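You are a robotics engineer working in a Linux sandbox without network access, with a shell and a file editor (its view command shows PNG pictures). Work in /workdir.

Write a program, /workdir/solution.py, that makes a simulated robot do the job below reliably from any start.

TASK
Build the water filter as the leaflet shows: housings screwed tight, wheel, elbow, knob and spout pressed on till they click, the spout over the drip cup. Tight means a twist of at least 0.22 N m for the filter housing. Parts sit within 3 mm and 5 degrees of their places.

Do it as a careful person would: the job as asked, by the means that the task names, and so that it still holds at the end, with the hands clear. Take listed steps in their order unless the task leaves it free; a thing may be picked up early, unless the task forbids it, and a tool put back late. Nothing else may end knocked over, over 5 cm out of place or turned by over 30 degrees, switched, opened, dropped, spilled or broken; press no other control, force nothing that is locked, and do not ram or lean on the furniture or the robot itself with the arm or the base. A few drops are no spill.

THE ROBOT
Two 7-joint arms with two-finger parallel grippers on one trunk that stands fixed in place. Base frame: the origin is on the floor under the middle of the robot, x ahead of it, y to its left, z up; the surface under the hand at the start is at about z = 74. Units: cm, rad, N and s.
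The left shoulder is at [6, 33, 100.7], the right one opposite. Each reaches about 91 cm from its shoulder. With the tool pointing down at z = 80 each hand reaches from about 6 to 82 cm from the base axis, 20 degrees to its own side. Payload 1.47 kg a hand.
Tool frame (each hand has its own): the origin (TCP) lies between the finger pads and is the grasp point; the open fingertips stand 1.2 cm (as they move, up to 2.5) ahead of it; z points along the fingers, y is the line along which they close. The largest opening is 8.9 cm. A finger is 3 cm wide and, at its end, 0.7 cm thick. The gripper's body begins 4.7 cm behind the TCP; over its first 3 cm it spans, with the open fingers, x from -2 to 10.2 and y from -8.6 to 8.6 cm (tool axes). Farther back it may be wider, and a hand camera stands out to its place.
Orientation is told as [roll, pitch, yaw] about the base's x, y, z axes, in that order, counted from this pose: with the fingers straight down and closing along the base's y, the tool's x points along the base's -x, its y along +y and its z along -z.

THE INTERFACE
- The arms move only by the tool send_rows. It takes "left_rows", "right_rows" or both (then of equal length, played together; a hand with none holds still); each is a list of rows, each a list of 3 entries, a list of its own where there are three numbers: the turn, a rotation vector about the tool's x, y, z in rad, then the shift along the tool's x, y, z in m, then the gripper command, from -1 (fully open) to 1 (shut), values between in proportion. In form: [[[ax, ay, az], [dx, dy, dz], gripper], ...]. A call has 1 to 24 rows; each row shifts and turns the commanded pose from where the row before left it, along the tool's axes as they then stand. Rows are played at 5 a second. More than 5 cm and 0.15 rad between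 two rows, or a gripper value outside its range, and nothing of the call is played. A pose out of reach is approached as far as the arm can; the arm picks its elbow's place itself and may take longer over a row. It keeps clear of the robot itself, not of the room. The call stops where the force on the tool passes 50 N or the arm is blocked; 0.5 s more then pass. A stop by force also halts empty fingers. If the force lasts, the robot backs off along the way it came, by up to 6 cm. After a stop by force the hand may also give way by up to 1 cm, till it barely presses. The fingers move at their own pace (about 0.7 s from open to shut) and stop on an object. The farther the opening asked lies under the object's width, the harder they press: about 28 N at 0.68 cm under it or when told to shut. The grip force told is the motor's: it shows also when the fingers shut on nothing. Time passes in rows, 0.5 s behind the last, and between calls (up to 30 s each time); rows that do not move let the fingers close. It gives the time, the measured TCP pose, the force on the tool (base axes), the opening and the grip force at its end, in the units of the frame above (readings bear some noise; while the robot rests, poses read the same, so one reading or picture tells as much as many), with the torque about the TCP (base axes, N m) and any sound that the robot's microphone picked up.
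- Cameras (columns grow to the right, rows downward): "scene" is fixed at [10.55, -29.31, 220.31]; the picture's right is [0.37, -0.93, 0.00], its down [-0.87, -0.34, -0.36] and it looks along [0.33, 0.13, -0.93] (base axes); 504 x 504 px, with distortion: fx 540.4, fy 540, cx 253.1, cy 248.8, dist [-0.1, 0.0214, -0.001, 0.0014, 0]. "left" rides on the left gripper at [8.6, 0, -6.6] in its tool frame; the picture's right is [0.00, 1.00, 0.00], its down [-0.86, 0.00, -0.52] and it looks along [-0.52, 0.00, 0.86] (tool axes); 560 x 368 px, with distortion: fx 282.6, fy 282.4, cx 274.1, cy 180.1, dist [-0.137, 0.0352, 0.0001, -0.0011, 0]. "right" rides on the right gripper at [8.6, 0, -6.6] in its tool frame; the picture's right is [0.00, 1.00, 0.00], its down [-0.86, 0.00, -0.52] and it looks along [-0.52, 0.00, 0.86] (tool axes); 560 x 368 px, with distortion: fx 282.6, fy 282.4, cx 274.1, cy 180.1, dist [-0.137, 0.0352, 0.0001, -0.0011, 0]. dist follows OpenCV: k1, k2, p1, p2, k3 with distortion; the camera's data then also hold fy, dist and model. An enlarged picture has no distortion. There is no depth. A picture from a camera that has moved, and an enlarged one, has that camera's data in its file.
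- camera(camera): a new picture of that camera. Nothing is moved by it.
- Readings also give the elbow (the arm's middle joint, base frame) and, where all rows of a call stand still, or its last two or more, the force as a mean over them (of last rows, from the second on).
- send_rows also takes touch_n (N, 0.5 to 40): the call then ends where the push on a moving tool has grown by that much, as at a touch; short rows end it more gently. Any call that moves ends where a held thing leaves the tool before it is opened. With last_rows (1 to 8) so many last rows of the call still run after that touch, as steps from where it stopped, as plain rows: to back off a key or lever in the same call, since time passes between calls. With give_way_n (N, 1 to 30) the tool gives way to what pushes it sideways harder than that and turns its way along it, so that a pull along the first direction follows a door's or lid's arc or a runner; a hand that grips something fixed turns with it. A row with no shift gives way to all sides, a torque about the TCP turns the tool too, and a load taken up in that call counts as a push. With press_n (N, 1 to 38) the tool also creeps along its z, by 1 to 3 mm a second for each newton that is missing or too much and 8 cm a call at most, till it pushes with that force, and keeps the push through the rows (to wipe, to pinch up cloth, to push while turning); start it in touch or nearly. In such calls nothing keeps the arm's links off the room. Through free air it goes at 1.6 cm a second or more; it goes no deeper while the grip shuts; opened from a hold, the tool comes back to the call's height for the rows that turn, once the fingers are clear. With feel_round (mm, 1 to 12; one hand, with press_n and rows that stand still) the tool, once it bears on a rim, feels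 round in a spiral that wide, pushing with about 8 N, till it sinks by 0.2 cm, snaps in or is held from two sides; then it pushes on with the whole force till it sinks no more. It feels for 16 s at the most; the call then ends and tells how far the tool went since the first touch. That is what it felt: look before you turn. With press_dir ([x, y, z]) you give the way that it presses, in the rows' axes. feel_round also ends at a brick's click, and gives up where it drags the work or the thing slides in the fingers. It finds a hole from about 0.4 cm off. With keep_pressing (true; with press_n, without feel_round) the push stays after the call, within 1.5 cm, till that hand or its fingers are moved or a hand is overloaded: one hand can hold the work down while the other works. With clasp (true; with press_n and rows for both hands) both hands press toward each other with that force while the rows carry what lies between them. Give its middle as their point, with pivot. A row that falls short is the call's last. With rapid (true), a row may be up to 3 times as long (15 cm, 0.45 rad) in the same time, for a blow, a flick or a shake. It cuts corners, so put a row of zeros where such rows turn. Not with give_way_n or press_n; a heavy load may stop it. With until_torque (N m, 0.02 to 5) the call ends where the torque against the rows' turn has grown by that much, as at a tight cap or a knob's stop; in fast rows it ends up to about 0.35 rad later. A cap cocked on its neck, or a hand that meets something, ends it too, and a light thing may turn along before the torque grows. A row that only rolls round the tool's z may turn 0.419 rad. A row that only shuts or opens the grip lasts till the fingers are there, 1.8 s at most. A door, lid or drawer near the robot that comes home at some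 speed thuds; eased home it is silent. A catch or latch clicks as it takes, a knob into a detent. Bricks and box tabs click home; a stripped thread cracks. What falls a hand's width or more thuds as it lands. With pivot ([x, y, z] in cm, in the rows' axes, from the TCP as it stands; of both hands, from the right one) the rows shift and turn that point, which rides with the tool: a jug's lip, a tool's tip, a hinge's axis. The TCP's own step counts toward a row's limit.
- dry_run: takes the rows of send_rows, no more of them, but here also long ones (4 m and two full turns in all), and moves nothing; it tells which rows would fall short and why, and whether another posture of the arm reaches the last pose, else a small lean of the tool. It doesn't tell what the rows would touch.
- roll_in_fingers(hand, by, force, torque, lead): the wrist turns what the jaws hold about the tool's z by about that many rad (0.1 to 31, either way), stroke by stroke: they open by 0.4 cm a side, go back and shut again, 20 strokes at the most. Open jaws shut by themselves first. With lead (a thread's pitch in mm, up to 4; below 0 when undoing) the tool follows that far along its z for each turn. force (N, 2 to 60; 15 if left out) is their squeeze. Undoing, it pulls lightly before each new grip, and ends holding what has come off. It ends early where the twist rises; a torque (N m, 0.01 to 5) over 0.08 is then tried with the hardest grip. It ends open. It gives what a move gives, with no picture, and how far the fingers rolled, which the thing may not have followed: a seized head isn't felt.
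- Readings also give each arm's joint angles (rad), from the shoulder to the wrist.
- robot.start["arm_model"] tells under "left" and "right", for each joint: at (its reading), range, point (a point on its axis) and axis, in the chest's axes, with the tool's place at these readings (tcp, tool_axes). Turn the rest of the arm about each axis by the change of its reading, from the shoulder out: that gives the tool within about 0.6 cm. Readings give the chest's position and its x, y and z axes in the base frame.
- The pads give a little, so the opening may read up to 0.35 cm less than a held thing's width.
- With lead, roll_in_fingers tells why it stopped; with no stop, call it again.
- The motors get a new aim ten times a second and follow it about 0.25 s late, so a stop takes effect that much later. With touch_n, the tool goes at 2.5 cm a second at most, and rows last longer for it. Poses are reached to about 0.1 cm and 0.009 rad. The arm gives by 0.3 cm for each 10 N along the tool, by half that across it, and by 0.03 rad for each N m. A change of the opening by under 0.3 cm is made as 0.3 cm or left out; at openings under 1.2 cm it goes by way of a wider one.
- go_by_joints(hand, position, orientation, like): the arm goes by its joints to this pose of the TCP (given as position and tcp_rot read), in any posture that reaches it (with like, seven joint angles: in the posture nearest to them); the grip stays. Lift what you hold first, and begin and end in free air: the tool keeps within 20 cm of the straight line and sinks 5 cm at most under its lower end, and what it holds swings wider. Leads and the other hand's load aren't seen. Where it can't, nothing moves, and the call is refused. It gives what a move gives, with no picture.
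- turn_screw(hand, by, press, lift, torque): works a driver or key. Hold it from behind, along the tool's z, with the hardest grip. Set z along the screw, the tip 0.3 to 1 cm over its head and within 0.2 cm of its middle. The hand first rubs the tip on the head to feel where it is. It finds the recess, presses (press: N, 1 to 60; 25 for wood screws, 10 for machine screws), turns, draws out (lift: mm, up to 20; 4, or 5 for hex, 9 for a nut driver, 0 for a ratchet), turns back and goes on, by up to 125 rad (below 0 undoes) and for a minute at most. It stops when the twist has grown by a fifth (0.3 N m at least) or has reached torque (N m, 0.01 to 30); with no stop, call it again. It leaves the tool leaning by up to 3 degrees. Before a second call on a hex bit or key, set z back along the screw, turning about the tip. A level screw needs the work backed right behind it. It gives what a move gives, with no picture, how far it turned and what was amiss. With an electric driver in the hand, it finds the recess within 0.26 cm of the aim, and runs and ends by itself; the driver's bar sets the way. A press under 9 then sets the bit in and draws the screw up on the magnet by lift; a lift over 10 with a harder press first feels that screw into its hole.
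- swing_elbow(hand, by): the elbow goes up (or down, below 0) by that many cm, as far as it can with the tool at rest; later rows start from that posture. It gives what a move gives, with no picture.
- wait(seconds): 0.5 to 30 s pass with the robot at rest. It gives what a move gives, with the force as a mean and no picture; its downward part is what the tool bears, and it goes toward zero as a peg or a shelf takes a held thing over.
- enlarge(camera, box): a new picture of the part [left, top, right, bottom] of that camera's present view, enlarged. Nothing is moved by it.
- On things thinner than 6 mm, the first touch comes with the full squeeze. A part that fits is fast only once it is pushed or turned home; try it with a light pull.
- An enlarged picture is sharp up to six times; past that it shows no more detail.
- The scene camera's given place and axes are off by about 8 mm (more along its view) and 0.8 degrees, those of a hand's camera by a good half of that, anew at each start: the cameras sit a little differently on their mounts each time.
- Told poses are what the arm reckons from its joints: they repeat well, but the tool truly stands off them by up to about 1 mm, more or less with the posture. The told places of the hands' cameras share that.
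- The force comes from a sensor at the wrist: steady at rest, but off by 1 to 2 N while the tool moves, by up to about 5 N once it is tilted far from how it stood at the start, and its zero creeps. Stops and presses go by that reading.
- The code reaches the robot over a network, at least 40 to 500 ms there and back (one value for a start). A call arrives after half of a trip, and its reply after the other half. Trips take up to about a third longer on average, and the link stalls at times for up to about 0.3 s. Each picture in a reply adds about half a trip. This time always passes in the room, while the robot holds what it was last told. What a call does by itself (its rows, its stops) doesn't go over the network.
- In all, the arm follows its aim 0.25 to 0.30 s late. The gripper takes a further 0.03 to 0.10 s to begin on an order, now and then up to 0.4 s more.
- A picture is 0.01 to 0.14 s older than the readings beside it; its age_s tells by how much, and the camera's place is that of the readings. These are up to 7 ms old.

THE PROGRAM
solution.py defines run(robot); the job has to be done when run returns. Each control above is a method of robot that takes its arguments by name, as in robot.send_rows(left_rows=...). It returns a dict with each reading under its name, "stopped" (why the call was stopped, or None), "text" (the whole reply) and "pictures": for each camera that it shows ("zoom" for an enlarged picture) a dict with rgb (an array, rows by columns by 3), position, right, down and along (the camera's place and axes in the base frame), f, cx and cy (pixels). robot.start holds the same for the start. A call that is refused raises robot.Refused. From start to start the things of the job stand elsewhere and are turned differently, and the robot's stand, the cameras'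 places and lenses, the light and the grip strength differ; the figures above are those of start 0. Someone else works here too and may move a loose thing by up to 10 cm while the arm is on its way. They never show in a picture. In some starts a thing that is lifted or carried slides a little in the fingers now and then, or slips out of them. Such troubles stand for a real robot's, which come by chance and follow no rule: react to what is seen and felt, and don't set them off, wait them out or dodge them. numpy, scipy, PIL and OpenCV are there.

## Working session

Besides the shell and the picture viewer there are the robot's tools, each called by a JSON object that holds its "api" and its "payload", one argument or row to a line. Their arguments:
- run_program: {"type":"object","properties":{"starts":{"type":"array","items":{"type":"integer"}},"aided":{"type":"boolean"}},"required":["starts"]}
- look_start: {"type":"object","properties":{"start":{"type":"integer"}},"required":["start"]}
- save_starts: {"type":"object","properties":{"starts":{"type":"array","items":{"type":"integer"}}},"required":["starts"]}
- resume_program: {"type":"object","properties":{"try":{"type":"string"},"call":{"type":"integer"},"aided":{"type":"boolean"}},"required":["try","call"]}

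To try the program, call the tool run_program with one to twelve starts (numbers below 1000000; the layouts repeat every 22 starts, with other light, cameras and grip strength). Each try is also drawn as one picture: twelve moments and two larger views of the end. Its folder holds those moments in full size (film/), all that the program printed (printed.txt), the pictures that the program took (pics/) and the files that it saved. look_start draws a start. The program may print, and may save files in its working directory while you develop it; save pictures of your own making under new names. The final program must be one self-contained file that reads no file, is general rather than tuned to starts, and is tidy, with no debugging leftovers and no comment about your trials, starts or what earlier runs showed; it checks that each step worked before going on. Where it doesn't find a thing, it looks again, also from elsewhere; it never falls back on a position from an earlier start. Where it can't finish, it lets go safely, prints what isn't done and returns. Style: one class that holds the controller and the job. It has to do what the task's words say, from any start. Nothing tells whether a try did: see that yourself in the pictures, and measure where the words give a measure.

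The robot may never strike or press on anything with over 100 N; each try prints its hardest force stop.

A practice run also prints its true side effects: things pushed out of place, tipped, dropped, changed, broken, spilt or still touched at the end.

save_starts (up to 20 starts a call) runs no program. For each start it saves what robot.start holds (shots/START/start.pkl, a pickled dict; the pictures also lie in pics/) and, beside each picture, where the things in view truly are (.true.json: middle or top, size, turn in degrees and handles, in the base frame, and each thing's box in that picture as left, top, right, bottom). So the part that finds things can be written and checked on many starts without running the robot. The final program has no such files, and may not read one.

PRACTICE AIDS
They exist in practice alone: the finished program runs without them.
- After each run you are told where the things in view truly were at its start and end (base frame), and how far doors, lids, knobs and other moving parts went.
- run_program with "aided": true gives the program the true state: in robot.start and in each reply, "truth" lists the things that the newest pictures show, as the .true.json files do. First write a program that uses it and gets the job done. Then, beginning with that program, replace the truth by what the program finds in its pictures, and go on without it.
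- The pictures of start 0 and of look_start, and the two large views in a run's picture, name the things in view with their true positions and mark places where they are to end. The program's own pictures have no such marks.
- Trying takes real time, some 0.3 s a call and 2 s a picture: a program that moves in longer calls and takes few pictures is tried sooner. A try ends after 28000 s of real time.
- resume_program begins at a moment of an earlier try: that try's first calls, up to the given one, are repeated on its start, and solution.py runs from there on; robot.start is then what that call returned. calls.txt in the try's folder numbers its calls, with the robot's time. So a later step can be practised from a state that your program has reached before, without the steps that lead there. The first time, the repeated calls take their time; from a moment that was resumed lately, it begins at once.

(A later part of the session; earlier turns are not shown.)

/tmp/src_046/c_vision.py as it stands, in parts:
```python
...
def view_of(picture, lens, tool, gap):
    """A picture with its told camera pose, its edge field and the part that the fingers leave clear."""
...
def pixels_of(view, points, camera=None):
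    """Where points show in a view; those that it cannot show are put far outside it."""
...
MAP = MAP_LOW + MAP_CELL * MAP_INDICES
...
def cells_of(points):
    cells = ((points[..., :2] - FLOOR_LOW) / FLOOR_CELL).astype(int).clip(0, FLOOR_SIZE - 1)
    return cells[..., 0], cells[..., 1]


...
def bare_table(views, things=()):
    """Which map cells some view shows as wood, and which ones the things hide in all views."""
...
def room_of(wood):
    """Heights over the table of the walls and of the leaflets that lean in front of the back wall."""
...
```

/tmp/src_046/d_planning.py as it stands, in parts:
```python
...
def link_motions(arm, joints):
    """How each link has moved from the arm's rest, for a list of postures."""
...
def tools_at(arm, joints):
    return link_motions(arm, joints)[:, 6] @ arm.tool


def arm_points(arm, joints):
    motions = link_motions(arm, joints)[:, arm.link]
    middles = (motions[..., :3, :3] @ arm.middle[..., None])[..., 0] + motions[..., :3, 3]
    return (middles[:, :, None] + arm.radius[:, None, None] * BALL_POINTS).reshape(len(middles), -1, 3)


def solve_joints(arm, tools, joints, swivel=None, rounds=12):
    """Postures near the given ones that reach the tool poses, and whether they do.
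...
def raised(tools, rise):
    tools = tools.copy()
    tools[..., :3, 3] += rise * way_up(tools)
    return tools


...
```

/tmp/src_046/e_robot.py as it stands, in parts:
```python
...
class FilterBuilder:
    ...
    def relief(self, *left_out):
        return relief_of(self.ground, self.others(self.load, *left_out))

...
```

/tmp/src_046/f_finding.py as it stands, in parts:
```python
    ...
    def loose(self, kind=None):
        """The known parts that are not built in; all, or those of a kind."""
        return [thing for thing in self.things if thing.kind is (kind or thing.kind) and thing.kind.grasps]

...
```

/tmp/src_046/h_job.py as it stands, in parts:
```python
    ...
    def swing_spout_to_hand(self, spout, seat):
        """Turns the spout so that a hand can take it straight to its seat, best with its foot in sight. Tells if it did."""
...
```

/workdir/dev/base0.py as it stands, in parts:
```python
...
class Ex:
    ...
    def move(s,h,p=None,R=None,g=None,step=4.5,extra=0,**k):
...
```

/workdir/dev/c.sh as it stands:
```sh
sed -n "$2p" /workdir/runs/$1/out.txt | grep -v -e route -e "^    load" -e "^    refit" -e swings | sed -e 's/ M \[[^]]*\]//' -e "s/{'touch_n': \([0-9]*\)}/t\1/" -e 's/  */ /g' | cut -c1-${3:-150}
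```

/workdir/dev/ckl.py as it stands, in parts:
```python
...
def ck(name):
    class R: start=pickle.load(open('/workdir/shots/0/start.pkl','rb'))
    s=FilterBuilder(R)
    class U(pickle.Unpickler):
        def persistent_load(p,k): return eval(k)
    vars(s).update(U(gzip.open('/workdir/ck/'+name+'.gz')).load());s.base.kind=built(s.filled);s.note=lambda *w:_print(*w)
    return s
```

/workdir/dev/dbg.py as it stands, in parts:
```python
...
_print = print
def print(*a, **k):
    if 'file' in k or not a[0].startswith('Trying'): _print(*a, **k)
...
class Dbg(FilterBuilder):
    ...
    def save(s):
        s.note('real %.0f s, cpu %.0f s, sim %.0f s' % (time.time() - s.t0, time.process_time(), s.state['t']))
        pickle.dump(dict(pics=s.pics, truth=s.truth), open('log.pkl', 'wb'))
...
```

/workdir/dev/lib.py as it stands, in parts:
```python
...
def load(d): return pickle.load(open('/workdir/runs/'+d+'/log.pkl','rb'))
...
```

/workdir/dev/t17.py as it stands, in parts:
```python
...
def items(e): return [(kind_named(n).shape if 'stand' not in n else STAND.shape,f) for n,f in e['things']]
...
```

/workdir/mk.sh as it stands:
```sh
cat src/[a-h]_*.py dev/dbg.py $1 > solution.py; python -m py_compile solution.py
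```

```bash
cd /workdir; sh dev/c.sh 046_start101 1044,1066 330; echo; sh dev/c.sh 046_start89 1192,1206 330; echo;  sh dev/c.sh 046_start94 450,466 330
```

```text
525 send r p [ 56.25 -17.04 86.35] F [ 0. -0.9 -0.7] g 7.56 0.0 
 CHECKPOINT drip grid call 525 t 1359.5 /workdir/ck/31_36_102_56_-17_86_1360.gz
 PARK 1.0 10
 TAKE spout right cost 2.4 lean 15 w 1.2 [ 70.4 -43.23 74.6 ]
526 send r p [ 56.25 -17.04 86.35] F [-0.1 -0.9 -0.6] g 3.56 0.1 
527 go_b r p [ 70.45 -38.25 95.9 ] F [-0.2 -0.5 -0.2] g 3.56 0.0 
528 pic 115 right
529 send r t12 p [ 70.35 -37.98 92.45] F [-0.5 -0.5 -0.7] g 3.56 0.0 
530 send r t6 p [ 70.42 -38.08 88.86] F [-0.1 -0.2 -0.2] g 3.56 0.0 
531 send r p [ 70.41 -38.01 88.89] F [-0.4 -0.2 -0.4] g 1.2 28.3 
532 send r t12 p [ 65.77 -40.96 88.85] F [-0.1 -0.6 -0.8] g 1.2 28.2 the right forearm leant on something, up to 6 N
533 send r p [ 65.79 -40.91 88.88] F [-0.1 -0.6 -0.5] g 3.56 0.0 the right forearm leant on something, up to 9 N
534 send r t6 p [ 65.83 -41.12 95.85] F [-0.5 -0.3 -0.5] g 3.56 0.1 the right forearm leant on something, up to 16 N
535 pic 116 right
 TAKE spout right cost 1.2 lean 15 w 1.2 [ 70.58 -43.16 74.59]
536 send r p [ 65.81 -41.14 95.82] F [-0.3 -0.4 -0.5] g 3.56 0.0 
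537 go_b r p [ 65.69 -6.84 106.91] F [ 0.1 -0.5 -0.1] g 3.56 0.0 

600 go_b r p [ 46.56 -15.18 84.01] F [ 0.3 -0.3 -0.5] g 8.17 0.1 
601 pic 129 right
602 send r t12 p [ 46.7 -15.26 80.49] F [-0.2 0.2 -0.6] g 8.17 0.0 
603 send r t6 p [ 46.62 -15.11 77.05] F [ 0.4 0. -0.7] g 8.17 0.0 
604 send r p [ 46.59 -15.12 77.04] F [ 0.5 -0.2 -0.8] g 5.78 27.6 
605 send r t15 p [ 46.62 -15.12 83.98] F [-0.1 0.1 -1.3] g 5.78 27.8 
606 go_b r p [ 49.65 -16.62 83.54] F [ 0.8 0.4 -0.6] g 0.0 18.8 stopped (right hand): the held thing left the tool
 FAILURE the right arm was stopped on its way
607 send r p [ 49.59 -16.6 83.46] F [ 0.2 0.1 -1. ] g 6.61 0.0 
608 send r t15 p [ 49.52 -16.62 90.48] F [ 0.4 -0.1 -0.6] g 6.61 0.1 
609 go_b r p [ 46.15 -13.07 98.3 ] F [ 0.1 0.2 -0.8] g 6.61 0.0 
610 pic 130 right

235 go_b r p [ 51.43 -26.92 84.72] F [-0.5 -0.1 0. ] g 3.8 0.0 
236 pic 57 right
237 send r t12 p [ 51.47 -26.98 81.26] F [-0.2 0.5 0.1] g 3.8 0.1 
238 send r t6 p [ 51.44 -26.89 77.69] F [ 0.2 0.1 -0.1] g 3.8 0.2 
239 send r p [ 51.41 -26.91 77.74] F [0. 0.1 0.3] g 1.41 26.1 
240 send r t15 p [ 51.4 -26.89 84.72] F [-0.2 0.1 -0.3] g 1.41 26.0 
241 go_b r p [ 57.79 -17.73 90.18] F [-1.1 0.8 0. ] g 0.0 20.9 heard: thud stopped (right hand): the held thing left the tool heard: thud
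 FAILURE the right arm was stopped on its way
242 send r p [ 57.81 -17.93 90.12] F [ 0. 0.3 -0.1] g 2.2 0.0 
243 send r t15 p [ 57.76 -17.96 97.17] F [-0.3 0.3 0. ] g 2.2 0.0 
244 go_b r p [ 59.61 -19.64 98.74] F [-0.4 0.5 0. ] g 2.2 0.1 
245 pic 58 right
```

```bash
cd /workdir; cat src/d_planning.py
```

```text
# ---------------------------------------------------------------- arms

LEVERS = np.array([60, 60, 45, 45, 25, 25, 12])
BALL_POINTS = np.array([-Z, *(turn(Z * (around + lean)) @ turn(Y * lean) @ -Z for lean in (0.45, 0.9, 1.57) for around in EIGHTHS)])


def arm_of(start, hand):
    """An arm's joints as twists in the base frame, and balls that cover its links."""
    model = start["arm_model"][hand]
    chest = pose(start["chest position"], np.transpose(start["chest axes"]))
    points, axes = carry(chest, model["point"]), unit(np.array(model["axis"]) @ chest[:3, :3].T)
    twists = np.zeros((7, 4, 4))
    twists[:, :3, :3], twists[:, :3, 3] = np.cross(np.eye(3), axes[:, None]), np.cross(points, axes)
    tool = chest @ pose(model["tcp"], Rotation.from_matrix(np.transpose(model["tool_axes"])).as_matrix())
    side = 1 if hand == "left" else -1
    shoulder, elbow, wrist, flange = points[[1, 3, 5, 6]]
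    fore, out = axes[4] * np.sign(axes[4] @ (wrist - elbow)), side * axes
    runs = [(2, (shoulder + points[2]) / 2, points[2], 6.0, 3), (3, elbow, elbow + 7.5 * out[3], 5.2, 2),
            (3, elbow + 7 * out[3], wrist - 20 * fore, 5.2, 3), (3, wrist - 16 * fore, wrist - 13 * fore, 5.0, 2),
            (4, wrist - 13 * fore + 2 * out[5], wrist + 6 * out[5], 4.5, 4), (5, wrist, wrist + 3 * out[5], 4.8, 2),
            (5, flange - 11 * tool[:3, 2], flange, 4.6, 3)]
    link, middle, radius = (np.array(column) for column in zip(*(
        (link, middle, radius) for link, a, b, radius, count in runs for middle in np.linspace(a, b, count))))
    return SimpleNamespace(side=side, shoulder=shoulder, rest=np.array(model["at"]), twists=twists, tool=tool,
                           limits=np.transpose(model["range"]) + [[0.1], [-0.1]], points=points, axes=axes,
                           link=link, middle=middle, radius=radius)


def link_motions(arm, joints):
    """How each link has moved from the arm's rest, for a list of postures."""
    change = (np.atleast_2d(joints) - arm.rest)[..., None, None]
    motions = np.eye(4) + np.sin(change) * arm.twists + (1 - np.cos(change)) * (arm.twists @ arm.twists)
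    for index in range(1, 7):
        motions[:, index] = motions[:, index - 1] @ motions[:, index]
    return motions


def tools_at(arm, joints):
    return link_motions(arm, joints)[:, 6] @ arm.tool


def arm_points(arm, joints):
    motions = link_motions(arm, joints)[:, arm.link]
    middles = (motions[..., :3, :3] @ arm.middle[..., None])[..., 0] + motions[..., :3, 3]
    return (middles[:, :, None] + arm.radius[:, None, None] * BALL_POINTS).reshape(len(middles), -1, 3)


def solve_joints(arm, tools, joints, swivel=None, rounds=12):
    """Postures near the given ones that reach the tool poses, and whether they do.

    With swivel, the third joint is drawn to that angle and the last one may wrap round.
    """
    joints = np.array(np.broadcast_to(joints, (len(tools), 7)))
    low, high = arm.limits.copy()
    if swivel is not None:
        low[6], high[6] = -np.inf, np.inf
    for count in range(rounds):
        motions = link_motions(arm, joints)
        reached = motions[:, 6] @ arm.tool
        axes = (motions[..., :3, :3] @ arm.axes[..., None])[..., 0]
        points = (motions[..., :3, :3] @ arm.points[..., None])[..., 0] + motions[..., :3, 3]
        jacobian = np.concatenate([np.cross(axes, reached[:, None, :3, 3] - points) / 30, axes], -1)
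        twist = Rotation.from_matrix(tools[:, :3, :3] @ reached[:, :3, :3].swapaxes(1, 2)).as_rotvec()
        error = np.c_[(tools[:, :3, 3] - reached[:, :3, 3]) / 30, twist]
        step = np.zeros_like(joints)
        if swivel is not None and count < rounds - 5:
            step[:, 2] = swivel - joints[:, 2]
        wanted = error[..., None] - jacobian.swapaxes(1, 2) @ step[..., None]
        step += (jacobian @ np.linalg.solve(jacobian.swapaxes(1, 2) @ jacobian + 1e-3 * np.eye(6), wanted))[..., 0]
        joints = (joints + step / np.abs(step / 0.5).max(1, keepdims=True).clip(1)).clip(low, high)
    joints[:, 6] = (joints[:, 6] + np.pi) % (2 * np.pi) - np.pi
    return joints, (np.linalg.norm(error, axis=1) < 0.003) & (np.abs(joints[:, 6]) <= arm.limits[1, 6] + 1e-6)


def first_guess(arm, tools):
    """Rough postures with the elbow up, from which the tool poses can be solved."""
    away = tools[:, :3, 3] - 22 * tools[:, :3, 2] - arm.shoulder
    stretch = np.linalg.norm(away, axis=1) / 70
    joints = np.zeros((len(tools), 7))
    joints[:, 0] = -arm.side * np.arctan2(away[:, 1], away[:, 0])
    joints[:, 1], joints[:, 3], joints[:, 5] = 1.6 * stretch - 0.8, 3.2 - 2.2 * stretch, 1.2
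    relative = tools_at(arm, joints)[:, :3, :3].swapaxes(1, 2) @ tools[:, :3, :3]
    sense = np.sign(arm.axes[6] @ arm.tool[:3, 2])
    joints[:, 6] = sense * np.arctan2(relative[:, 1, 0] - relative[:, 0, 1], relative[:, 0, 0] + relative[:, 1, 1])
    return joints


# ---------------------------------------------------------------- room to move

MARGINS = np.array([0.15, 0.5, 1.0, 2.0])
BLOCKED = 1000.0


def relief_of(ground, things):
    """The height of all that stands on each cell of the table, widened by each of the margins."""
    heights = ground.copy()
    for thing in things:
        points = carry(thing.frame, thing.kind.shape.skin)
        np.maximum.at(heights, cells_of(points), points[:, 2].astype(np.float32))
    sizes = 2 * np.round(MARGINS / FLOOR_CELL - 0.15).astype(int) + 1
    return np.dstack([cv2.dilate(heights, cv2.getStructuringElement(cv2.MORPH_ELLIPSE, (n, n))) for n in sizes])


def crowding(relief, points, costs=(BLOCKED, 3.0, 1.0, 0.3), above=0.05):
    """For each set of points, the cost of the margins that it does not keep."""
    return (relief[cells_of(points)] + above > points[..., 2:]).any(-2) @ np.array(costs)


def trespass(arm, points):
    """For each set of points, whether it reaches to where the other arm is parked."""
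    return ((points[..., 0] < 44.5) & (arm.side * points[..., 1] < -22) & (points[..., 2] > 94)).any(-1)


def postures_for(arm, relief, tools, nearby=()):
    """The best posture for each tool pose, and its cost.

    nearby holds lists of poses which the arm must also reach from there, by rows.
    """
    swivels = np.array([0.0, -0.6, 0.6])
    count = len(tools)
    tools, swivel = np.tile(tools, (len(swivels), 1, 1)), np.repeat(swivels, count)
    joints, reached = solve_joints(arm, tools, first_guess(arm, tools), swivel, 18)
    costs = np.where(reached, 0.4 * np.abs(swivel), BLOCKED)
    for others in (None, *nearby):
        live = np.flatnonzero(costs < BLOCKED)
        if not len(live):
            break
        there = joints[live]
        if others is not None:
            there, reached = solve_joints(arm, others[live % count], there, rounds=6)
            costs[live] += BLOCKED * (~reached | (np.abs(there - joints[live]).max(1) > 0.9))
        strain = 4 * (np.abs(there[:, 3] - 1.7) - 0.95).clip(0) + 2 * (np.abs(there[:, 6]) - 2.6).clip(0)
        links = arm_points(arm, there)
        strain += crowding(relief, links, (BLOCKED, BLOCKED, 6, 2), 1.0) + 20 * trespass(arm, links)
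        costs[live] += strain / (1 + len(nearby))
    best = costs.reshape(-1, count).argmin(0) * count + np.arange(count)
    return joints[best], np.where(costs[best] < BLOCKED / 4, costs[best], BLOCKED)


def reach_along(arm, relief, joints, tools, gap):
    """Through how many of a close row of tool poses the arm can go from a posture, and leave upward."""
    for count, tool in enumerate(tools):
        joints, reached = solve_joints(arm, np.array([tool, raised(tool, HOVER)]), joints, rounds=6)
        if (not reached.all() or crowding(relief, arm_points(arm, joints), (1, 1, 0, 0), 1.0).any()
                or crowding(relief, carry(tool, hand_points(gap)), (1, 1, 0, 0))):
            return count
    return len(tools)


def parked(joints):
    """A folded posture in front of the arm's own shoulder."""
    return np.array([-0.1, -0.8, 0.0, 2.55, 0.0, 1.4, np.clip(joints[6], -2.6, 2.6)])


def ways_out(arm, joints):
    """Postures through which a move can leave or reach this one: higher, nearer the shoulder, or with the elbow upright."""
    tool, home = tools_at(arm, [joints, parked(joints)])
    inward = (home - tool)[:3, 3] * [1, 1, 0]
    tools = np.array([shifted(tool, Z * up + inward * share)
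                      for up, share in ((6, 0), (14, 0), (6, 0.15), (14, 0.15), (22, 0.15), (14, 0.4), (24, 0.4))])
    postures, reached = solve_joints(arm, tools, joints, rounds=8)
    unswivelled = [joints * (1, 1, 0, 1, 1, 1, 1) - (0, lift, 0, 0, 0, 0, 0) for lift in (0.3, 0.6)]
    return [joints, *postures[reached], *unswivelled, parked(joints)]


def effort(first, second):
    return np.linalg.norm((second - first) * LEVERS, axis=-1)


def best_route(arm, relief, start, goal, carried):
    """The clearest and shortest list of postures from start to goal, after its cost."""
    @cache
    def cost_of(first, second):
        first, second = np.array(first), np.array(second)
        length = effort(first, second)
        steps = np.linspace(first, second, int(length / 2.5) + 2)[1:]
        hand, links = spread(tools_at(arm, steps), carried), arm_points(arm, steps)
        costs = crowding(relief, hand, (BLOCKED, 60, 25, 10), 1.5) + crowding(relief, links, (BLOCKED, 200, 25, 5), 2.0)
        return (length > 0) * (length + 8 + costs.sum() + 60 * trespass(arm, np.hstack([hand, links])).sum())

    routes = [(start, a, b, goal) for a in ways_out(arm, start) for b in ways_out(arm, goal)]
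    best = np.inf, None
    for length, index in sorted((effort(np.array(r[:-1]), np.array(r[1:])).sum(), i) for i, r in enumerate(routes)):
        if length > best[0]:
            break
        route = routes[index]
        cost = sum(cost_of(tuple(a), tuple(b)) for a, b in zip(route, route[1:]))
        if cost < best[0]:
            best = cost, route
    return best


# ---------------------------------------------------------------- choosing grasps

HOVER = 7.0


def way_up(tools):
    """The steepest way by which open jaws can leave what stands between them."""
    return unit(Z - tools[..., :3, 1] * tools[..., 2:3, 1])


def raised(tools, rise):
    tools = tools.copy()
    tools[..., :3, 3] += rise * way_up(tools)
    return tools


def lifts_off(thing, tool, gap):
    """Whether jaws this wide open can rise from round a thing; only a bent one may be in their way."""
    return thing.kind.symmetry > 1 or all(
        clears(thing.kind.shape, inverse(thing.frame) @ raised(tool, rise), gap) for rise in (1.5, 3.5, 5.5))


def within_reach(arm, tools):
    """A quick test that rules out most tool poses that the arm cannot take."""
    wrists = tools[..., :3, 3] - 22 * tools[..., :3, 2]
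    return ((np.abs(tools[..., 2, 1]) < 0.6) & (tools[..., 2, 2] < 0.1) & (arm.side * tools[..., 1, 3] > -CROSSING)
            & (np.linalg.norm(wrists - arm.shoulder, axis=-1) < 73))


def reach_for(arm, relief, frames, grasps, plays, rise):
    """For each grasp, the best of the frames to use it at: its cost, its index and the posture above it.

    The jaws are to have room when open by each of the plays; by a third one only if that can be.
    """
    tools = np.array([frames @ grasp.tool for grasp in grasps])
    costs = BLOCKED * ~within_reach(arm, tools) + 1.5 * (1 + tools[..., 2, 2]) + 3 * np.abs(tools[..., 2, 1])
    for grasp, row, there in zip(grasps, costs, tools):
        for play, worst in zip(plays, (BLOCKED, BLOCKED, 3.0)):
            live, fingers_at = row < BLOCKED, hand_points(min(grasp.width + play, WIDEST))[:-len(BODY_POINTS)]
            row[live] += crowding(relief, spread(there[live], fingers_at), (worst, 0.8, 0.3, 0.1))
        row += crowding(relief, spread(raised(there, 1.5), LINE_OF_SIGHT), (2.5, 0, 0, 0))
        for share in (0, 0.4, 1):
            live = (row < BLOCKED) & ((share == 0) | (np.abs(there[:, 2, 1]) > 0.1))
            row[live] += crowding(relief, spread(raised(there[live], share * rise), BODY_POINTS), (0, BLOCKED, 3, 0.7), 0.5)
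    live, joints = costs < BLOCKED, np.zeros((*costs.shape, 7))
    if live.any():
        joints[live], strain = postures_for(arm, relief, raised(tools[live], rise), [tools[live]])
        costs[live] += strain
    best = costs.argmin(1)
    return costs.min(1), best, joints[np.arange(len(grasps)), best]


def cheapest(moves):
    return min(filter(None, moves), key=lambda move: move.cost, default=None)


def best_move(arms, thing, here, goals=None, there=None, rise=HOVER, choice=None):
    """The best way for one hand to take a thing and, with goals, bring it to one of them; or None.

    here and there are the reliefs that hold at both ends; choice lists other grasps than those of its kind.
    """
    frames, moves = thing.frame @ thing.kind.twins, []
    for hand, arm in arms.items():
        grasps = [grasp for grasp in choice or thing.kind.grasps if all(
            within_reach(arm, ends @ grasp.tool).any() for ends in (frames, goals) if ends is not None)]
        for batch in (grasps[first:first + 8] for first in range(0, len(grasps), 8)):
            if moves and min(move.cost for move in moves) < batch[0].cost + 2:
                break
            costs, starts, postures = reach_for(arm, here, frames, batch, (0, 1.0, 2.4), HOVER)
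            costs[[cost < BLOCKED and not lifts_off(thing, thing.frame @ grasp.tool, grasp.width + 1)
                   for cost, grasp in zip(costs, batch)]] = BLOCKED
            live, ends = np.flatnonzero(costs < BLOCKED), np.zeros(len(batch), int)
            if len(live) and goals is not None:
                leaving, ends[live], _ = reach_for(arm, there, goals, [batch[index] for index in live], (0, 0.7), rise)
                costs[live] += leaving
            moves += [SimpleNamespace(cost=cost + grasp.cost, thing=thing, hand=hand, grasp=grasp, frame=frames[start],
                                      joints=joints, goal=None if goals is None else goals[end])
                      for cost, grasp, start, joints, end in zip(costs, batch, starts, postures, ends) if cost < BLOCKED]
    return cheapest(moves)


def next_kit(views, room):
    """The kit to the left as a list of one thing, if its green pegs show; its tall chrome posts hardly do."""
    green = cv2.blur(colour_maps(views, [], room)(6)[list(COLOURS).index("green")], (2, 2))
    pegs = MAP[(green > 70) & (MAP[..., 1] > 30) & (MAP[..., 0] < 66)]
    if not len(pegs):
        return []
    guess = pose((np.median(pegs[:, 0]), pegs[:, 1].min() + 1, TABLE))
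    return [thing_at(NEXT_KIT, *settled(views, NEXT_KIT, [guess], 3.0))]


def far_corner(kits):
    """Heights over the table that cover all that stands beyond the kit to the left."""
    corner = kits[0].frame[:2, 3] + (-8, 6) if kits else (46, 44)
    return np.float32(16.5) * (MAP > corner).all(-1)


def ground_of(views, things, room):
    """The heights of the table and of all on it that is not of the kit."""
    wood, hidden_cells = bare_table(views, things)
    explained = wood | hidden_cells | footprints(things, 1.0) | (cv2.dilate(room, square(2)) > 0)
    unknown = cv2.morphologyEx(np.uint8(~explained), cv2.MORPH_OPEN, square(2.5))
    heights = np.maximum(room, 11 * unknown * (MAP[..., 0] > 34))
    heights[footprints(things, 0.8)] = 0
    rings = [thing.frame[:2, 3] for thing in things if thing.kind is RING and thing.frame[2, 3] > TABLE + 1]
    if len(rings) > 1:
        first, last = max(product(rings, rings), key=lambda pair: np.linalg.norm(pair[0] - pair[1]))
        along, across = np.moveaxis((MAP - (first + last) / 2) @ turn(Z * heading(last - first))[:2, :2], -1, 0)
        heights[(np.abs(along) < np.linalg.norm(last - first) / 2 + 4) & (np.abs(across) < 1.9)] = 1.2
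    return TABLE + on_floor(heights)


def on_floor(heights):
    """A map of heights, spread over the finer cells of the floor."""
    return heights[map_cells(FLOOR_LOW + FLOOR_CELL * (np.moveaxis(np.indices(FLOOR_SIZE), 0, -1) + 0.5))]


def free_places(relief, kind, rest, count):
    """For a few spots on the table, the handiest first: the poses there in which a thing leaves room for the fingers."""
    free = relief[..., 0] < TABLE + 0.1
    free[:cells_of(np.array([TABLE_FRONT, 0]))[0]] = False
    room = FLOOR_CELL * cv2.distanceTransform(np.uint8(free), cv2.DIST_L2, 3)
    frames = turns_of(24) @ shifted(rest, -carry(rest, kind.middle) * (1, 1, 0))
    spots = np.array([(x, y, TABLE) for x in np.arange(34.0, 84) for y in np.arange(-44.0, 44)])
    spare = np.array([room[cells_of(spots[:, None] + points)].min(1) for points in spread(frames, kind.shape.skin[:60])]).T
    costs = np.linalg.norm((spots[:, :2] - (44, 0)) * (1, 0.7), axis=1) / 6 + 1.5 * (5 - spare.max(1)).clip(0)
    costs[spare.max(1) < 1.8] = np.inf
    places = []
    while len(places) < count and costs.min() < np.inf:
        best = costs.argmin()
        roomy = pose(spots[best]) @ frames[spare[best] > min(spare[best].max() - 0.7, 4)]
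        rolls = turns_of(2 if kind.symmetry > 2 and not is_round(kind, rest) else 1)
        places.append(np.vstack([roomy @ roll for roll in rolls]))
        costs[np.linalg.norm(spots - spots[best], axis=1) < 6] = np.inf
    return places


def goals_at(base, seat):
    """The poses in which the fingers may leave a part at its seat."""
    return shifted(base.frame @ seat.frames, Z * seat.drop)
```

```bash
cd /workdir; cat > solution.py <<'EOF'
import numpy as np
def run(robot):
    st = robot.start
    print({k: v for k, v in st.items() if k.startswith('right')})
    robot.camera(camera='scene')
EOF
grep -n -i "leant" runs/0[34]*/out.txt | cut -c1-220 | head -20; grep -n "def room_of" -A28 src/c_vision.py
```

```text
runs/032_start35/out.txt:103:57 send r  p [52.   -5.29 84.12] F [ 0.1 -0.7  0. ] M [ 0.02 -0.01 -0.03] g 1.41 27.6 the right forearm leant on something, up to 45 N hardest press of base, trunk or arm so far: 42 N stopped
runs/035_start29/out.txt:1326:670 send r {'touch_n': 6} p [ 62.82 -23.9   85.83] F [-0.6  0.7  0.5] M [-0.16  0.08 -0.14] g 3.65 0.5 the right wrist leant on something, up to 20 N
runs/035_start29/out.txt:1327:671 send r {'touch_n': 6} p [ 62.59 -23.91  86.03] F [-0.5  0.9  0.3] M [-0.12  0.06 -0.14] g 3.65 0.4 the right wrist leant on something, up to 29 N stopped in row 1 (right hand): the arm w
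runs/035_start29/out.txt:1329:672 send r {'touch_n': 15} p [ 63.2  -23.89  92.85] F [-1.   0.5  0.1] M [-0.1   0.05 -0.18] g 3.65 0.6 the right wrist leant on something, up to 29 N
runs/035_start29/out.txt:1331:673 go_b r  p [ 50.39   3.35 111.6 ] F [-0.6  0.8  0. ] M [-0.06  0.03 -0.08] g 3.65 0.8 the right wrist leant on something, up to 11 N
runs/035_start32/out.txt:413:200 send r {'touch_n': 6} p [ 89.4  -42.18  78.29] F [-2.6  1.3 -0.1] M [-0.11 -0.2   0.11] g 3.76 0.1 the right wrist leant on something, up to 11 N
runs/035_start32/out.txt:414:201 send r  p [ 89.28 -42.38  77.9 ] F [-2.7  2.3  2.7] M [-0.15 -0.2   0.07] g 1.4 27.7 the right wrist leant on something, up to 8 N
runs/046_start101/out.txt:1057:532 send r {'touch_n': 12} p [ 65.77 -40.96  88.85] F [-0.1 -0.6 -0.8] M [ 0.04 -0.07  0.01] g 1.2 28.2 the right forearm leant on something, up to 6 N
runs/046_start101/out.txt:1058:533 send r  p [ 65.79 -40.91  88.88] F [-0.1 -0.6 -0.5] M [ 0.07 -0.04  0.01] g 3.56 0.0 the right forearm leant on something, up to 9 N
runs/046_start101/out.txt:1059:534 send r {'touch_n': 6} p [ 65.83 -41.12  95.85] F [-0.5 -0.3 -0.5] M [ 0.03 -0.06  0.  ] g 3.56 0.1 the right forearm leant on something, up to 16 N
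339:def room_of(wood):
340-    """Heights over the table of the walls and of the leaflets that lean in front of the back wall."""
341-    broad = cv2.morphologyEx(np.uint8(wood), cv2.MORPH_OPEN, square(3)) > 0
342-    x, y = np.moveaxis(MAP, -1, 0)
343-    right = np.percentile(np.where(broad, y, 0).min(1)[broad.any(1)], 25)
344-    back = np.percentile(np.where(broad, x, 0).max(0)[broad.any(0)], 85)
345-    walls = (y < right) | (x > back)
346-    covered = cv2.morphologyEx(np.uint8(~wood & ~walls & (x > back - 24)), cv2.MORPH_OPEN, square(13)) > 0
347-    depth = np.cumsum(covered, 0) * MAP_CELL
348-    return np.where(walls, 130, np.where(depth > 0, (1 + 2.5 * depth).clip(None, 30), 0)).astype(np.float32)
349-
350-
351-def searched(views, kind, frame, shifts, turns):
352-    """The pose, among these small changes of it, at which the thing's edges are best borne out; and how well."""
353-    pivot = carry(frame, kind.middle)
354-    scores, count = np.zeros((len(turns), len(shifts))) - 0.3 * np.linalg.norm(shifts, axis=1), 20
355-    for view in views:
356-        points, pixels, normals = visible_edges(view, kind.shape, frame, kind.shape.half.max() ** 0.5 / 4)
357-        if len(points) > 8:
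358-            moves = pixels_of(view, points.mean(0) + shifts) - pixels_of(view, points.mean(0))
359-            count += len(points)
360-            for index, twist in enumerate(turns):
361-                turned = pixels_of(view, carry(nudged(np.eye(4), np.r_[0, 0, 0, twist], pivot), points))
362-                scores[index] += edge_agreement(view, turned[:, None] + moves, normals).sum(0)
363-    index, shift = np.unravel_index(scores.argmax(), scores.shape)
364-    return nudged(frame, np.r_[shifts[shift], turns[index]], pivot), scores.max() / count
365-
366-
367-def grid_of(reach, step, first=X, second=Y):
```

{"api": "resume_program", "payload": {
  "try": "runs/046_start101",
  "call": 534,
  "aided": true
}}

```text
start 101: the program ran to its end; ended at 1396 s after 1 calls; force stops 0; side effects: none; picture: runs/049_start101/film.png
truly, at the start (base frame, cm): water filter base middle [61.4, -3.5, 76.4], turned -90.0 degrees; sealing ring middle [57.6, 39.8, 75.4], turned 103.0 degrees; sediment cartridge middle [48.7, 36.4, 77.5], turned -159.0 degrees; cartridge cap middle [54.6, -28.1, 75.1], turned -179.0 degrees; sealing ring middle [59.3, 32.5, 75.4], turned 103.0 degrees; carbon cartridge middle [38.2, 30.2, 77.5], turned 177.0 degrees; cartridge cap middle [42.0, -17.5, 75.1], turned -60.0 degrees; sealing ring middle [61.0, 25.2, 75.4], turned 103.0 degrees; mineral cartridge middle [43.4, 7.2, 77.5], turned -68.0 degrees; cartridge cap middle [62.5, -36.5, 75.1], turned 165.0 degrees; top bar middle [73.8, 4.0, 75.4], turned -94.0 degrees; spout collar middle [44.3, -4.2, 75.0], turned -82.0 degrees; drip cup middle [40.6, -28.1, 75.1], turned 14.0 degrees; drip grid middle [46.2, -39.1, 75.3], turned 72.0 degrees; filter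 housing middle [40.1, 18.2, 76.7], turned -23.0 degrees; filter housing middle [70.1, 22.4, 76.7], turned -85.0 degrees
truly, at the end (base frame, cm): water filter base middle [61.1, -3.5, 76.4], turned -89.0 degrees; sealing ring middle [65.3, -9.3, 77.0], turned 1.0 degrees; sediment cartridge middle [65.1, 7.3, 80.3], turned 66.0 degrees; cartridge cap middle [65.1, -0.9, 84.1], turned 47.0 degrees; sealing ring middle [65.1, -1.0, 77.0], turned -77.0 degrees; carbon cartridge middle [65.1, -1.0, 80.3], turned -92.0 degrees; cartridge cap middle [65.0, 7.4, 84.1], turned -165.0 degrees; sealing ring middle [65.1, 7.3, 77.0], turned -74.0 degrees; mineral cartridge middle [65.2, -9.2, 80.3], turned 8.0 degrees; cartridge cap middle [65.2, -9.2, 84.1], turned 44.0 degrees; top bar middle [65.2, -1.0, 88.1], turned 91.0 degrees; spout collar middle [66.7, -17.0, 77.8], turned 68.0 degrees; drip cup middle [56.4, -17.1, 75.9], turned 29.0 degrees; drip grid middle [56.3, -17.1, 76.5], turned 11.0 degrees; filter housing middle [65.1, -1.0, 82.7], turned -138.0 degrees; filter housing middle [65.0, 7.3, 82.7], turned 78.0 degrees
{'right_position': [65.8, -41.08, 95.86], 'right_tcp_rot': [0.0, 0.267, 2.745], 'right_wrist_force': [-0.4, -0.2, -0.4], 'right_moment': [0.04, -0.05, 0.01], 'right_finger_gap': 3.56, 'right_grip_force': 0.0, 'right_joint angles': [-0.305, 0.281, 0.215, 1.796, -0.183, 0.822, 0.398], 'right_elbow': [18.8, -35.9, 127.41], "right joints allow a turn about the tool's z of": [2.793, -3.84]}
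```

```bash
cd /workdir; ls runs/049_start101/pics; grep -n "^5[23][0-9] " runs/046_start101/out.txt | sed -n 8,16p | cut -c1-260; python - <<'EOF'
from PIL import Image
import glob
f=sorted(glob.glob('/workdir/runs/049_start101/pics/*scene*.png'))[-1]
Image.open(f).resize((1008,1008)).save('/workdir/v/a.png')
EOF
```

```text
591_scene.json
591_scene.png
1050:527 go_b r  p [ 70.45 -38.25  95.9 ] F [-0.2 -0.5 -0.2] M [ 0.07 -0.01  0.01] g 3.56 0.0 
1051:528 pic 115 right
1054:529 send r {'touch_n': 12} p [ 70.35 -37.98  92.45] F [-0.5 -0.5 -0.7] M [ 0.04 -0.07  0.02] g 3.56 0.0 
1055:530 send r {'touch_n': 6} p [ 70.42 -38.08  88.86] F [-0.1 -0.2 -0.2] M [ 0.02  0.   -0.01] g 3.56 0.0 
1056:531 send r  p [ 70.41 -38.01  88.89] F [-0.4 -0.2 -0.4] M [ 0.05 -0.02  0.  ] g 1.2 28.3 
1057:532 send r {'touch_n': 12} p [ 65.77 -40.96  88.85] F [-0.1 -0.6 -0.8] M [ 0.04 -0.07  0.01] g 1.2 28.2 the right forearm leant on something, up to 6 N
1058:533 send r  p [ 65.79 -40.91  88.88] F [-0.1 -0.6 -0.5] M [ 0.07 -0.04  0.01] g 3.56 0.0 the right forearm leant on something, up to 9 N
1059:534 send r {'touch_n': 6} p [ 65.83 -41.12  95.85] F [-0.5 -0.3 -0.5] M [ 0.03 -0.06  0.  ] g 3.56 0.1 the right forearm leant on something, up to 16 N
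1060:535 pic 116 right
```

View /workdir/v/a.png

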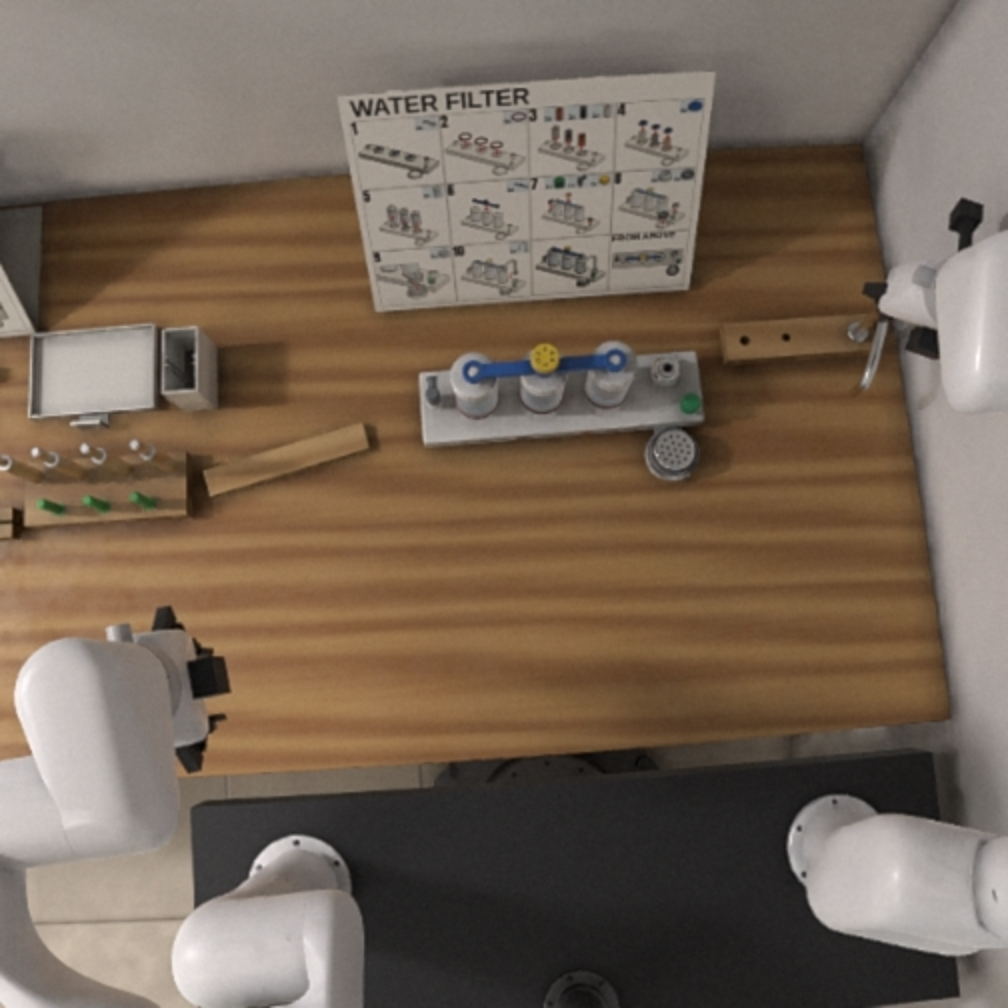

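```bash
cd /workdir; cat dev/ckl.py; cat src/a_geometry.py | sed -n 1,40p; grep -n "FLOOR_" src/*.py | head -8
```

```text
import gzip,pickle,sys
sys.path.insert(0,'/workdir')
exec(open('/workdir/solution.py').read())
def ck(name):
    class R: start=pickle.load(open('/workdir/shots/0/start.pkl','rb'))
    s=FilterBuilder(R)
    class U(pickle.Unpickler):
        def persistent_load(p,k): return eval(k)
    vars(s).update(U(gzip.open('/workdir/ck/'+name+'.gz')).load());s.base.kind=built(s.filled);s.note=lambda *w:_print(*w)
    return s
"""Builds the water filter kit as its leaflet shows, with two arms and their hand cameras.

Lengths are in cm, angles in rad, forces in N. A pose is a 4 x 4 matrix. A part's own frame has
its origin under the part and z along its axis.
"""
import re
from collections import namedtuple
from contextlib import suppress
from functools import cache
from itertools import product
from types import SimpleNamespace

import cv2
import numpy as np
from scipy.spatial.transform import Rotation

X, Y, Z = np.eye(3)
TABLE, TABLE_FRONT = 74.0, 30.0
HANDS = ("left", "right")
FINGERS_DOWN = np.diag([-1.0, 1.0, -1.0])
WIDEST = 8.88
CROSSING = 20
STILL = (np.zeros(3), np.zeros(3))
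EIGHTHS = np.arange(8) * np.pi / 4


# ---------------------------------------------------------------- poses

def unit(v):
    return v / np.maximum(np.linalg.norm(v, axis=-1, keepdims=True), 1e-9)


def turn(vector):
    return cv2.Rodrigues(np.array(vector, float))[0]


def turn_vector(matrix):
    return Rotation.from_matrix(matrix).as_rotvec()


src/c_vision.py:194:FLOOR_LOW, FLOOR_CELL, FLOOR_SIZE = np.array([-30.0, -90.0]), 0.25, np.array([560, 720])
src/c_vision.py:198:    cells = ((points[..., :2] - FLOOR_LOW) / FLOOR_CELL).astype(int).clip(0, FLOOR_SIZE - 1)
src/d_planning.py:102:    sizes = 2 * np.round(MARGINS / FLOOR_CELL - 0.15).astype(int) + 1
src/d_planning.py:309:    return heights[map_cells(FLOOR_LOW + FLOOR_CELL * (np.moveaxis(np.indices(FLOOR_SIZE), 0, -1) + 0.5))]
src/d_planning.py:316:    room = FLOOR_CELL * cv2.distanceTransform(np.uint8(free), cv2.DIST_L2, 3)
src/e_robot.py:26:        self.ground = np.full(FLOOR_SIZE, 200, np.float32)
```

```bash
cd /workdir; sh mk.sh dev/x0.py; cd dev; cat > t1.py <<'EOF'
from ckl import *
s=ck('31_36_102_56_-17_86_1360')
arm=s.arms['right']
j=np.array([-0.305, 0.281, 0.215, 1.796, -0.183, 0.822, 0.398])
m=link_motions(arm,j)[0][arm.link]
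mid=(m[:,:3,:3]@arm.middle[...,None])[...,0]+m[:,:3,3]
for l,p,r in zip(arm.link,mid,arm.radius): _print(l,p,r,round(p[1]-r,1))
_print(tools_at(arm,j)[0])
rel=s.relief()
for x in (0,10,20,30,40,50,60,70,80):
    i=cells_of(np.array([x,0.]))[0]
    ys=FLOOR_LOW[1]+FLOOR_CELL*np.flatnonzero(s.ground[i]<150)
    _print(x,ys.min(),ys.max())
sp=s.loose(SPOUT)[0]
turn_in=s.turn_in_place
def tp(move,turns):
    tools=move.frame@turns@move.grasp.tool
    jj=move.joints
    _print(jj)
    for t in tools:
        jj,_=solve_joints(arm,np.array([t,raised(t,HOVER)]),jj,rounds=6)
        _print(jj[0],jj[1],arm_points(arm,jj)[...,1].min(1))
s.turn_in_place=tp
s.swing_spout_to_hand(sp,SEATS[-1])
EOF
python t1.py
```

```text
Traceback (most recent call last):
  File "/workdir/dev/t1.py", line 7, in <module>
    for l,p,r in zip(arm.link,mid,arm.radius): _print(l,p,r,round(p[1]-r,1))
                                               ^^^^^^
NameError: name '_print' is not defined. Did you mean: 'print'?
```

```bash
cd /workdir/dev; sed -i 's/^from ckl import \*/from ckl import *\nfrom ckl import _print/' t1.py; python t1.py
```

```text
2 [  9.88 -34.22 114.77] 6.0 -40.2
2 [ 11.82 -34.83 121.81] 6.0 -40.8
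2 [ 13.76 -35.44 128.84] 6.0 -41.4
3 [ 18.79 -35.84 127.43] 5.2 -41.0
3 [ 18.06 -43.3  126.98] 5.2 -48.5
3 [ 18.11 -42.8  127.01] 5.2 -48.0
3 [ 26.52 -40.11 127.21] 5.2 -45.3
3 [ 34.93 -37.43 127.4 ] 5.2 -42.6
3 [ 38.44 -37.66 125.48] 5.0 -42.7
3 [ 41.07 -37.83 124.05] 5.0 -42.8
4 [ 41.05 -39.82 124.25] 4.5 -44.3
4 [ 44.83 -41.4  122.31] 4.5 -45.9
4 [ 48.61 -42.97 120.37] 4.5 -47.5
4 [ 52.4  -44.55 118.43] 4.5 -49.0
5 [ 52.46 -38.58 117.82] 4.8 -43.4
5 [ 52.43 -41.56 118.13] 4.8 -46.4
5 [ 59.51 -38.33 120.92] 4.6 -42.9
5 [ 60.85 -38.89 115.62] 4.6 -43.5
5 [ 62.19 -39.44 110.31] 4.6 -44.0
[[  0.89  -0.39   0.24  65.84]
 [ -0.37  -0.92  -0.1  -40.94]
 [  0.26  -0.    -0.96  95.86]
 [  0.     0.     0.     1.  ]]
0 -50.5 89.75
10 -50.5 89.75
20 -50.5 89.75
30 -50.5 89.75
40 -50.5 89.75
50 -50.5 89.75
60 -50.5 89.75
70 -50.5 89.75
80 -50.5 89.75
PARK 1.0 10
[ 0.01  0.64 -0.    1.18 -0.27  1.33  1.65]
[ 0.01  0.68 -0.    1.32 -0.28  1.16  1.7 ] [ 0.01  0.64 -0.    1.18 -0.27  1.33  1.65] [-45.56 -45.47]
[-0.01  0.63  0.02  1.42 -0.31  1.09  1.59] [-0.01  0.58  0.02  1.29 -0.29  1.25  1.54] [-45.87 -45.76]
[-0.04  0.57  0.04  1.5  -0.32  1.02  1.48] [-0.03  0.52  0.04  1.39 -0.3   1.18  1.43] [-46.25 -46.09]
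[-0.07  0.53  0.06  1.58 -0.34  0.95  1.36] [-0.06  0.47  0.07  1.48 -0.3   1.11  1.3 ] [-46.67 -46.45]
[-0.1   0.49  0.09  1.66 -0.34  0.89  1.23] [-0.09  0.42  0.09  1.55 -0.3   1.05  1.17] [-47.12 -46.81]
[-0.14  0.45  0.12  1.72 -0.34  0.83  1.09] [-0.13  0.38  0.11  1.62 -0.29  0.99  1.03] [-47.59 -47.16]
[-0.19  0.42  0.14  1.77 -0.33  0.78  0.95] [-0.17  0.35  0.13  1.68 -0.28  0.94  0.88] [-48.07 -47.51]
[-0.24  0.4   0.17  1.82 -0.32  0.73  0.79] [-0.21  0.32  0.16  1.73 -0.25  0.9   0.73] [-48.57 -47.84]
[-0.29  0.38  0.21  1.85 -0.29  0.69  0.63] [-0.26  0.3   0.18  1.76 -0.22  0.86  0.56] [-49.09 -48.29]
[-0.35  0.37  0.25  1.88 -0.26  0.66  0.46] [-0.3   0.28  0.2   1.79 -0.18  0.83  0.39] [-49.81 -49.32]
```

```bash
cd /workdir/dev; cat pv.py; cat > t2.py <<'EOF'
from ckl import *
from ckl import _print
L=pickle.load(open('/workdir/runs/046_start101/log.pkl','rb'))
ims=[]
for i in (115,116,0,1):
    q=L['pics'][i]; p=dict(q['pic']); p['rgb']=cv2.imdecode(p['rgb'],1)
    v=view_of(p,SimpleNamespace(**q['lens']),q['tool'],q['gap'])
    im=p['rgb'][...,::-1].copy()
    for y,c in ((-50.5,(255,0,255)),(-48.5,(0,255,0))):
        for u in pixels_of(v,np.array([[x,y,74.] for x in np.arange(30,100,1.)])):
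            if np.abs(u).max()<2000: cv2.circle(im,(int(round(u[0])),int(round(u[1]))),1,c,-1)
    ims.append(im)
cv2.imwrite('/workdir/v/a.png',np.vstack([np.hstack(ims[:2]),np.hstack(ims[2:])]))
EOF
python t2.py
```

```text
from lib import *
d=sorted(glob.glob('/workdir/runs/'+sys.argv[1]+'*'))[-1];L=pickle.load(open(d+'/log.pkl','rb'))['pics']
idx=eval(sys.argv[2]);cols=int(sys.argv[3]) if len(sys.argv)>3 else 3;mode=sys.argv[4] if len(sys.argv)>4 else ''
ims=[]
for i in idx:
    e=L[i]
    if e['tool'] is None or 'dist' not in e['pic'] or 'r' in mode: im=cv2.imdecode(e['pic']['rgb'],1)
    else:
        v=getview(e);items=[(STAND.shape if 'stand' in n else NEXT_KIT.shape if 'next' in n else kind_named(n).shape,f) for n,f in e['things']];v.blockers=items;im=draw(v,items,.25)
    if 'c' in mode: im=cv2.resize(im[90:350,135:415],None,fx=2,fy=2,interpolation=cv2.INTER_CUBIC)
    ims.append(im)
mont(ims,cols,'/workdir/v/a.png',labels=[i%len(L) for i in idx])
```

View /workdir/v/a.png

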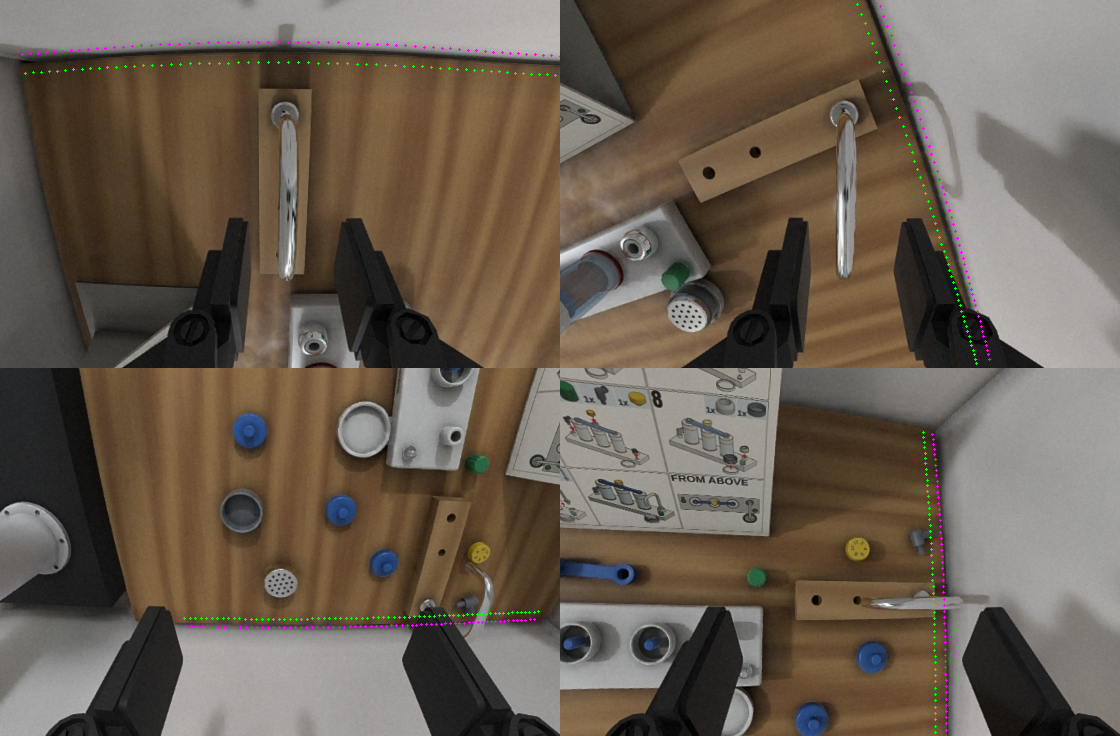

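```bash
cd /workdir; grep -n "def bare_table" -A24 src/c_vision.py; grep -n "^MAP" src/c_vision.py; cd dev; cat > t3.py <<'EOF'
from ckl import *
from ckl import _print
import glob
for d in sorted(glob.glob('/workdir/runs/046_*')):
    L=pickle.load(open(d+'/log.pkl','rb'))['pics']
    last={q['cam']:q['lens'] for q in L}
    res=[]
    for final in (0,1):
        vs=[]
        for q in L[:8]:
            p=dict(q['pic']); p['rgb']=cv2.imdecode(p['rgb'],1)
            vs.append(view_of(p,SimpleNamespace(**(last[q['cam']] if final else q['lens'])),q['tool'],q['gap']))
        room=room_of(bare_table(vs)[0])
        res.append((MAP[...,1][room<100].min(),MAP[...,0][room<100].max()))
    _print(d[-8:],res)
EOF
python t3.py
```

```text
327:def bare_table(views, things=()):
328-    """Which map cells some view shows as wood, and which ones the things hide in all views."""
329-    wood, framed, seen = np.zeros((3, *MAP_SIZE), bool)
330-    for view in views:
331-        pixels, steepness = from_above(view, 0)
332-        clear = clear_of(view, [(thing.kind.shape, thing.frame) for thing in things])
333-        shown = (sample(view.clear, pixels) > 0) & (steepness > 0.45)
334-        wood |= shown & (colours_at(view, pixels)[..., 0] > 70)
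335-        framed, seen = framed | shown, seen | shown & (sample(clear, pixels) > 0)
336-    return cv2.morphologyEx(np.uint8(wood), cv2.MORPH_OPEN, square(0.8)) > 0, framed & ~seen
337-
338-
339-def room_of(wood):
340-    """Heights over the table of the walls and of the leaflets that lean in front of the back wall."""
341-    broad = cv2.morphologyEx(np.uint8(wood), cv2.MORPH_OPEN, square(3)) > 0
342-    x, y = np.moveaxis(MAP, -1, 0)
343-    right = np.percentile(np.where(broad, y, 0).min(1)[broad.any(1)], 25)
344-    back = np.percentile(np.where(broad, x, 0).max(0)[broad.any(0)], 85)
345-    walls = (y < right) | (x > back)
346-    covered = cv2.morphologyEx(np.uint8(~wood & ~walls & (x > back - 24)), cv2.MORPH_OPEN, square(13)) > 0
347-    depth = np.cumsum(covered, 0) * MAP_CELL
348-    return np.where(walls, 130, np.where(depth > 0, (1 + 2.5 * depth).clip(None, 30), 0)).astype(np.float32)
349-
350-
351-def searched(views, kind, frame, shifts, turns):
191:MAP_LOW, MAP_CELL, MAP_SIZE = np.array([22.0, -72.0]), 0.4, (211, 341)
192:MAP_INDICES = np.moveaxis(np.indices(MAP_SIZE), 0, -1)
193:MAP = MAP_LOW + MAP_CELL * MAP_INDICES
start100 [(np.float64(-49.599999999999994), np.float64(99.2)), (np.float64(-49.2), np.float64(99.2))]
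start101 [(np.float64(-50.4), np.float64(100.80000000000001)), (np.float64(-49.2), np.float64(99.2))]
start102 [(np.float64(-49.2), np.float64(99.2)), (np.float64(-49.2), np.float64(99.2))]
start103 [(np.float64(-49.2), np.float64(99.60000000000001)), (np.float64(-49.2), np.float64(99.60000000000001))]
_start89 [(np.float64(-54.4), np.float64(99.2)), (np.float64(-54.0), np.float64(99.2))]
_start90 [(np.float64(-49.2), np.float64(99.60000000000001)), (np.float64(-49.2), np.float64(99.2))]
_start94 [(np.float64(-49.2), np.float64(100.0)), (np.float64(-49.2), np.float64(99.2))]
_start95 [(np.float64(-48.8), np.float64(99.2)), (np.float64(-49.2), np.float64(99.2))]
_start98 [(np.float64(-50.0), np.float64(99.60000000000001)), (np.float64(-49.2), np.float64(99.2))]
_start99 [(np.float64(-55.2), np.float64(100.4)), (np.float64(-54.0), np.float64(99.60000000000001))]
```

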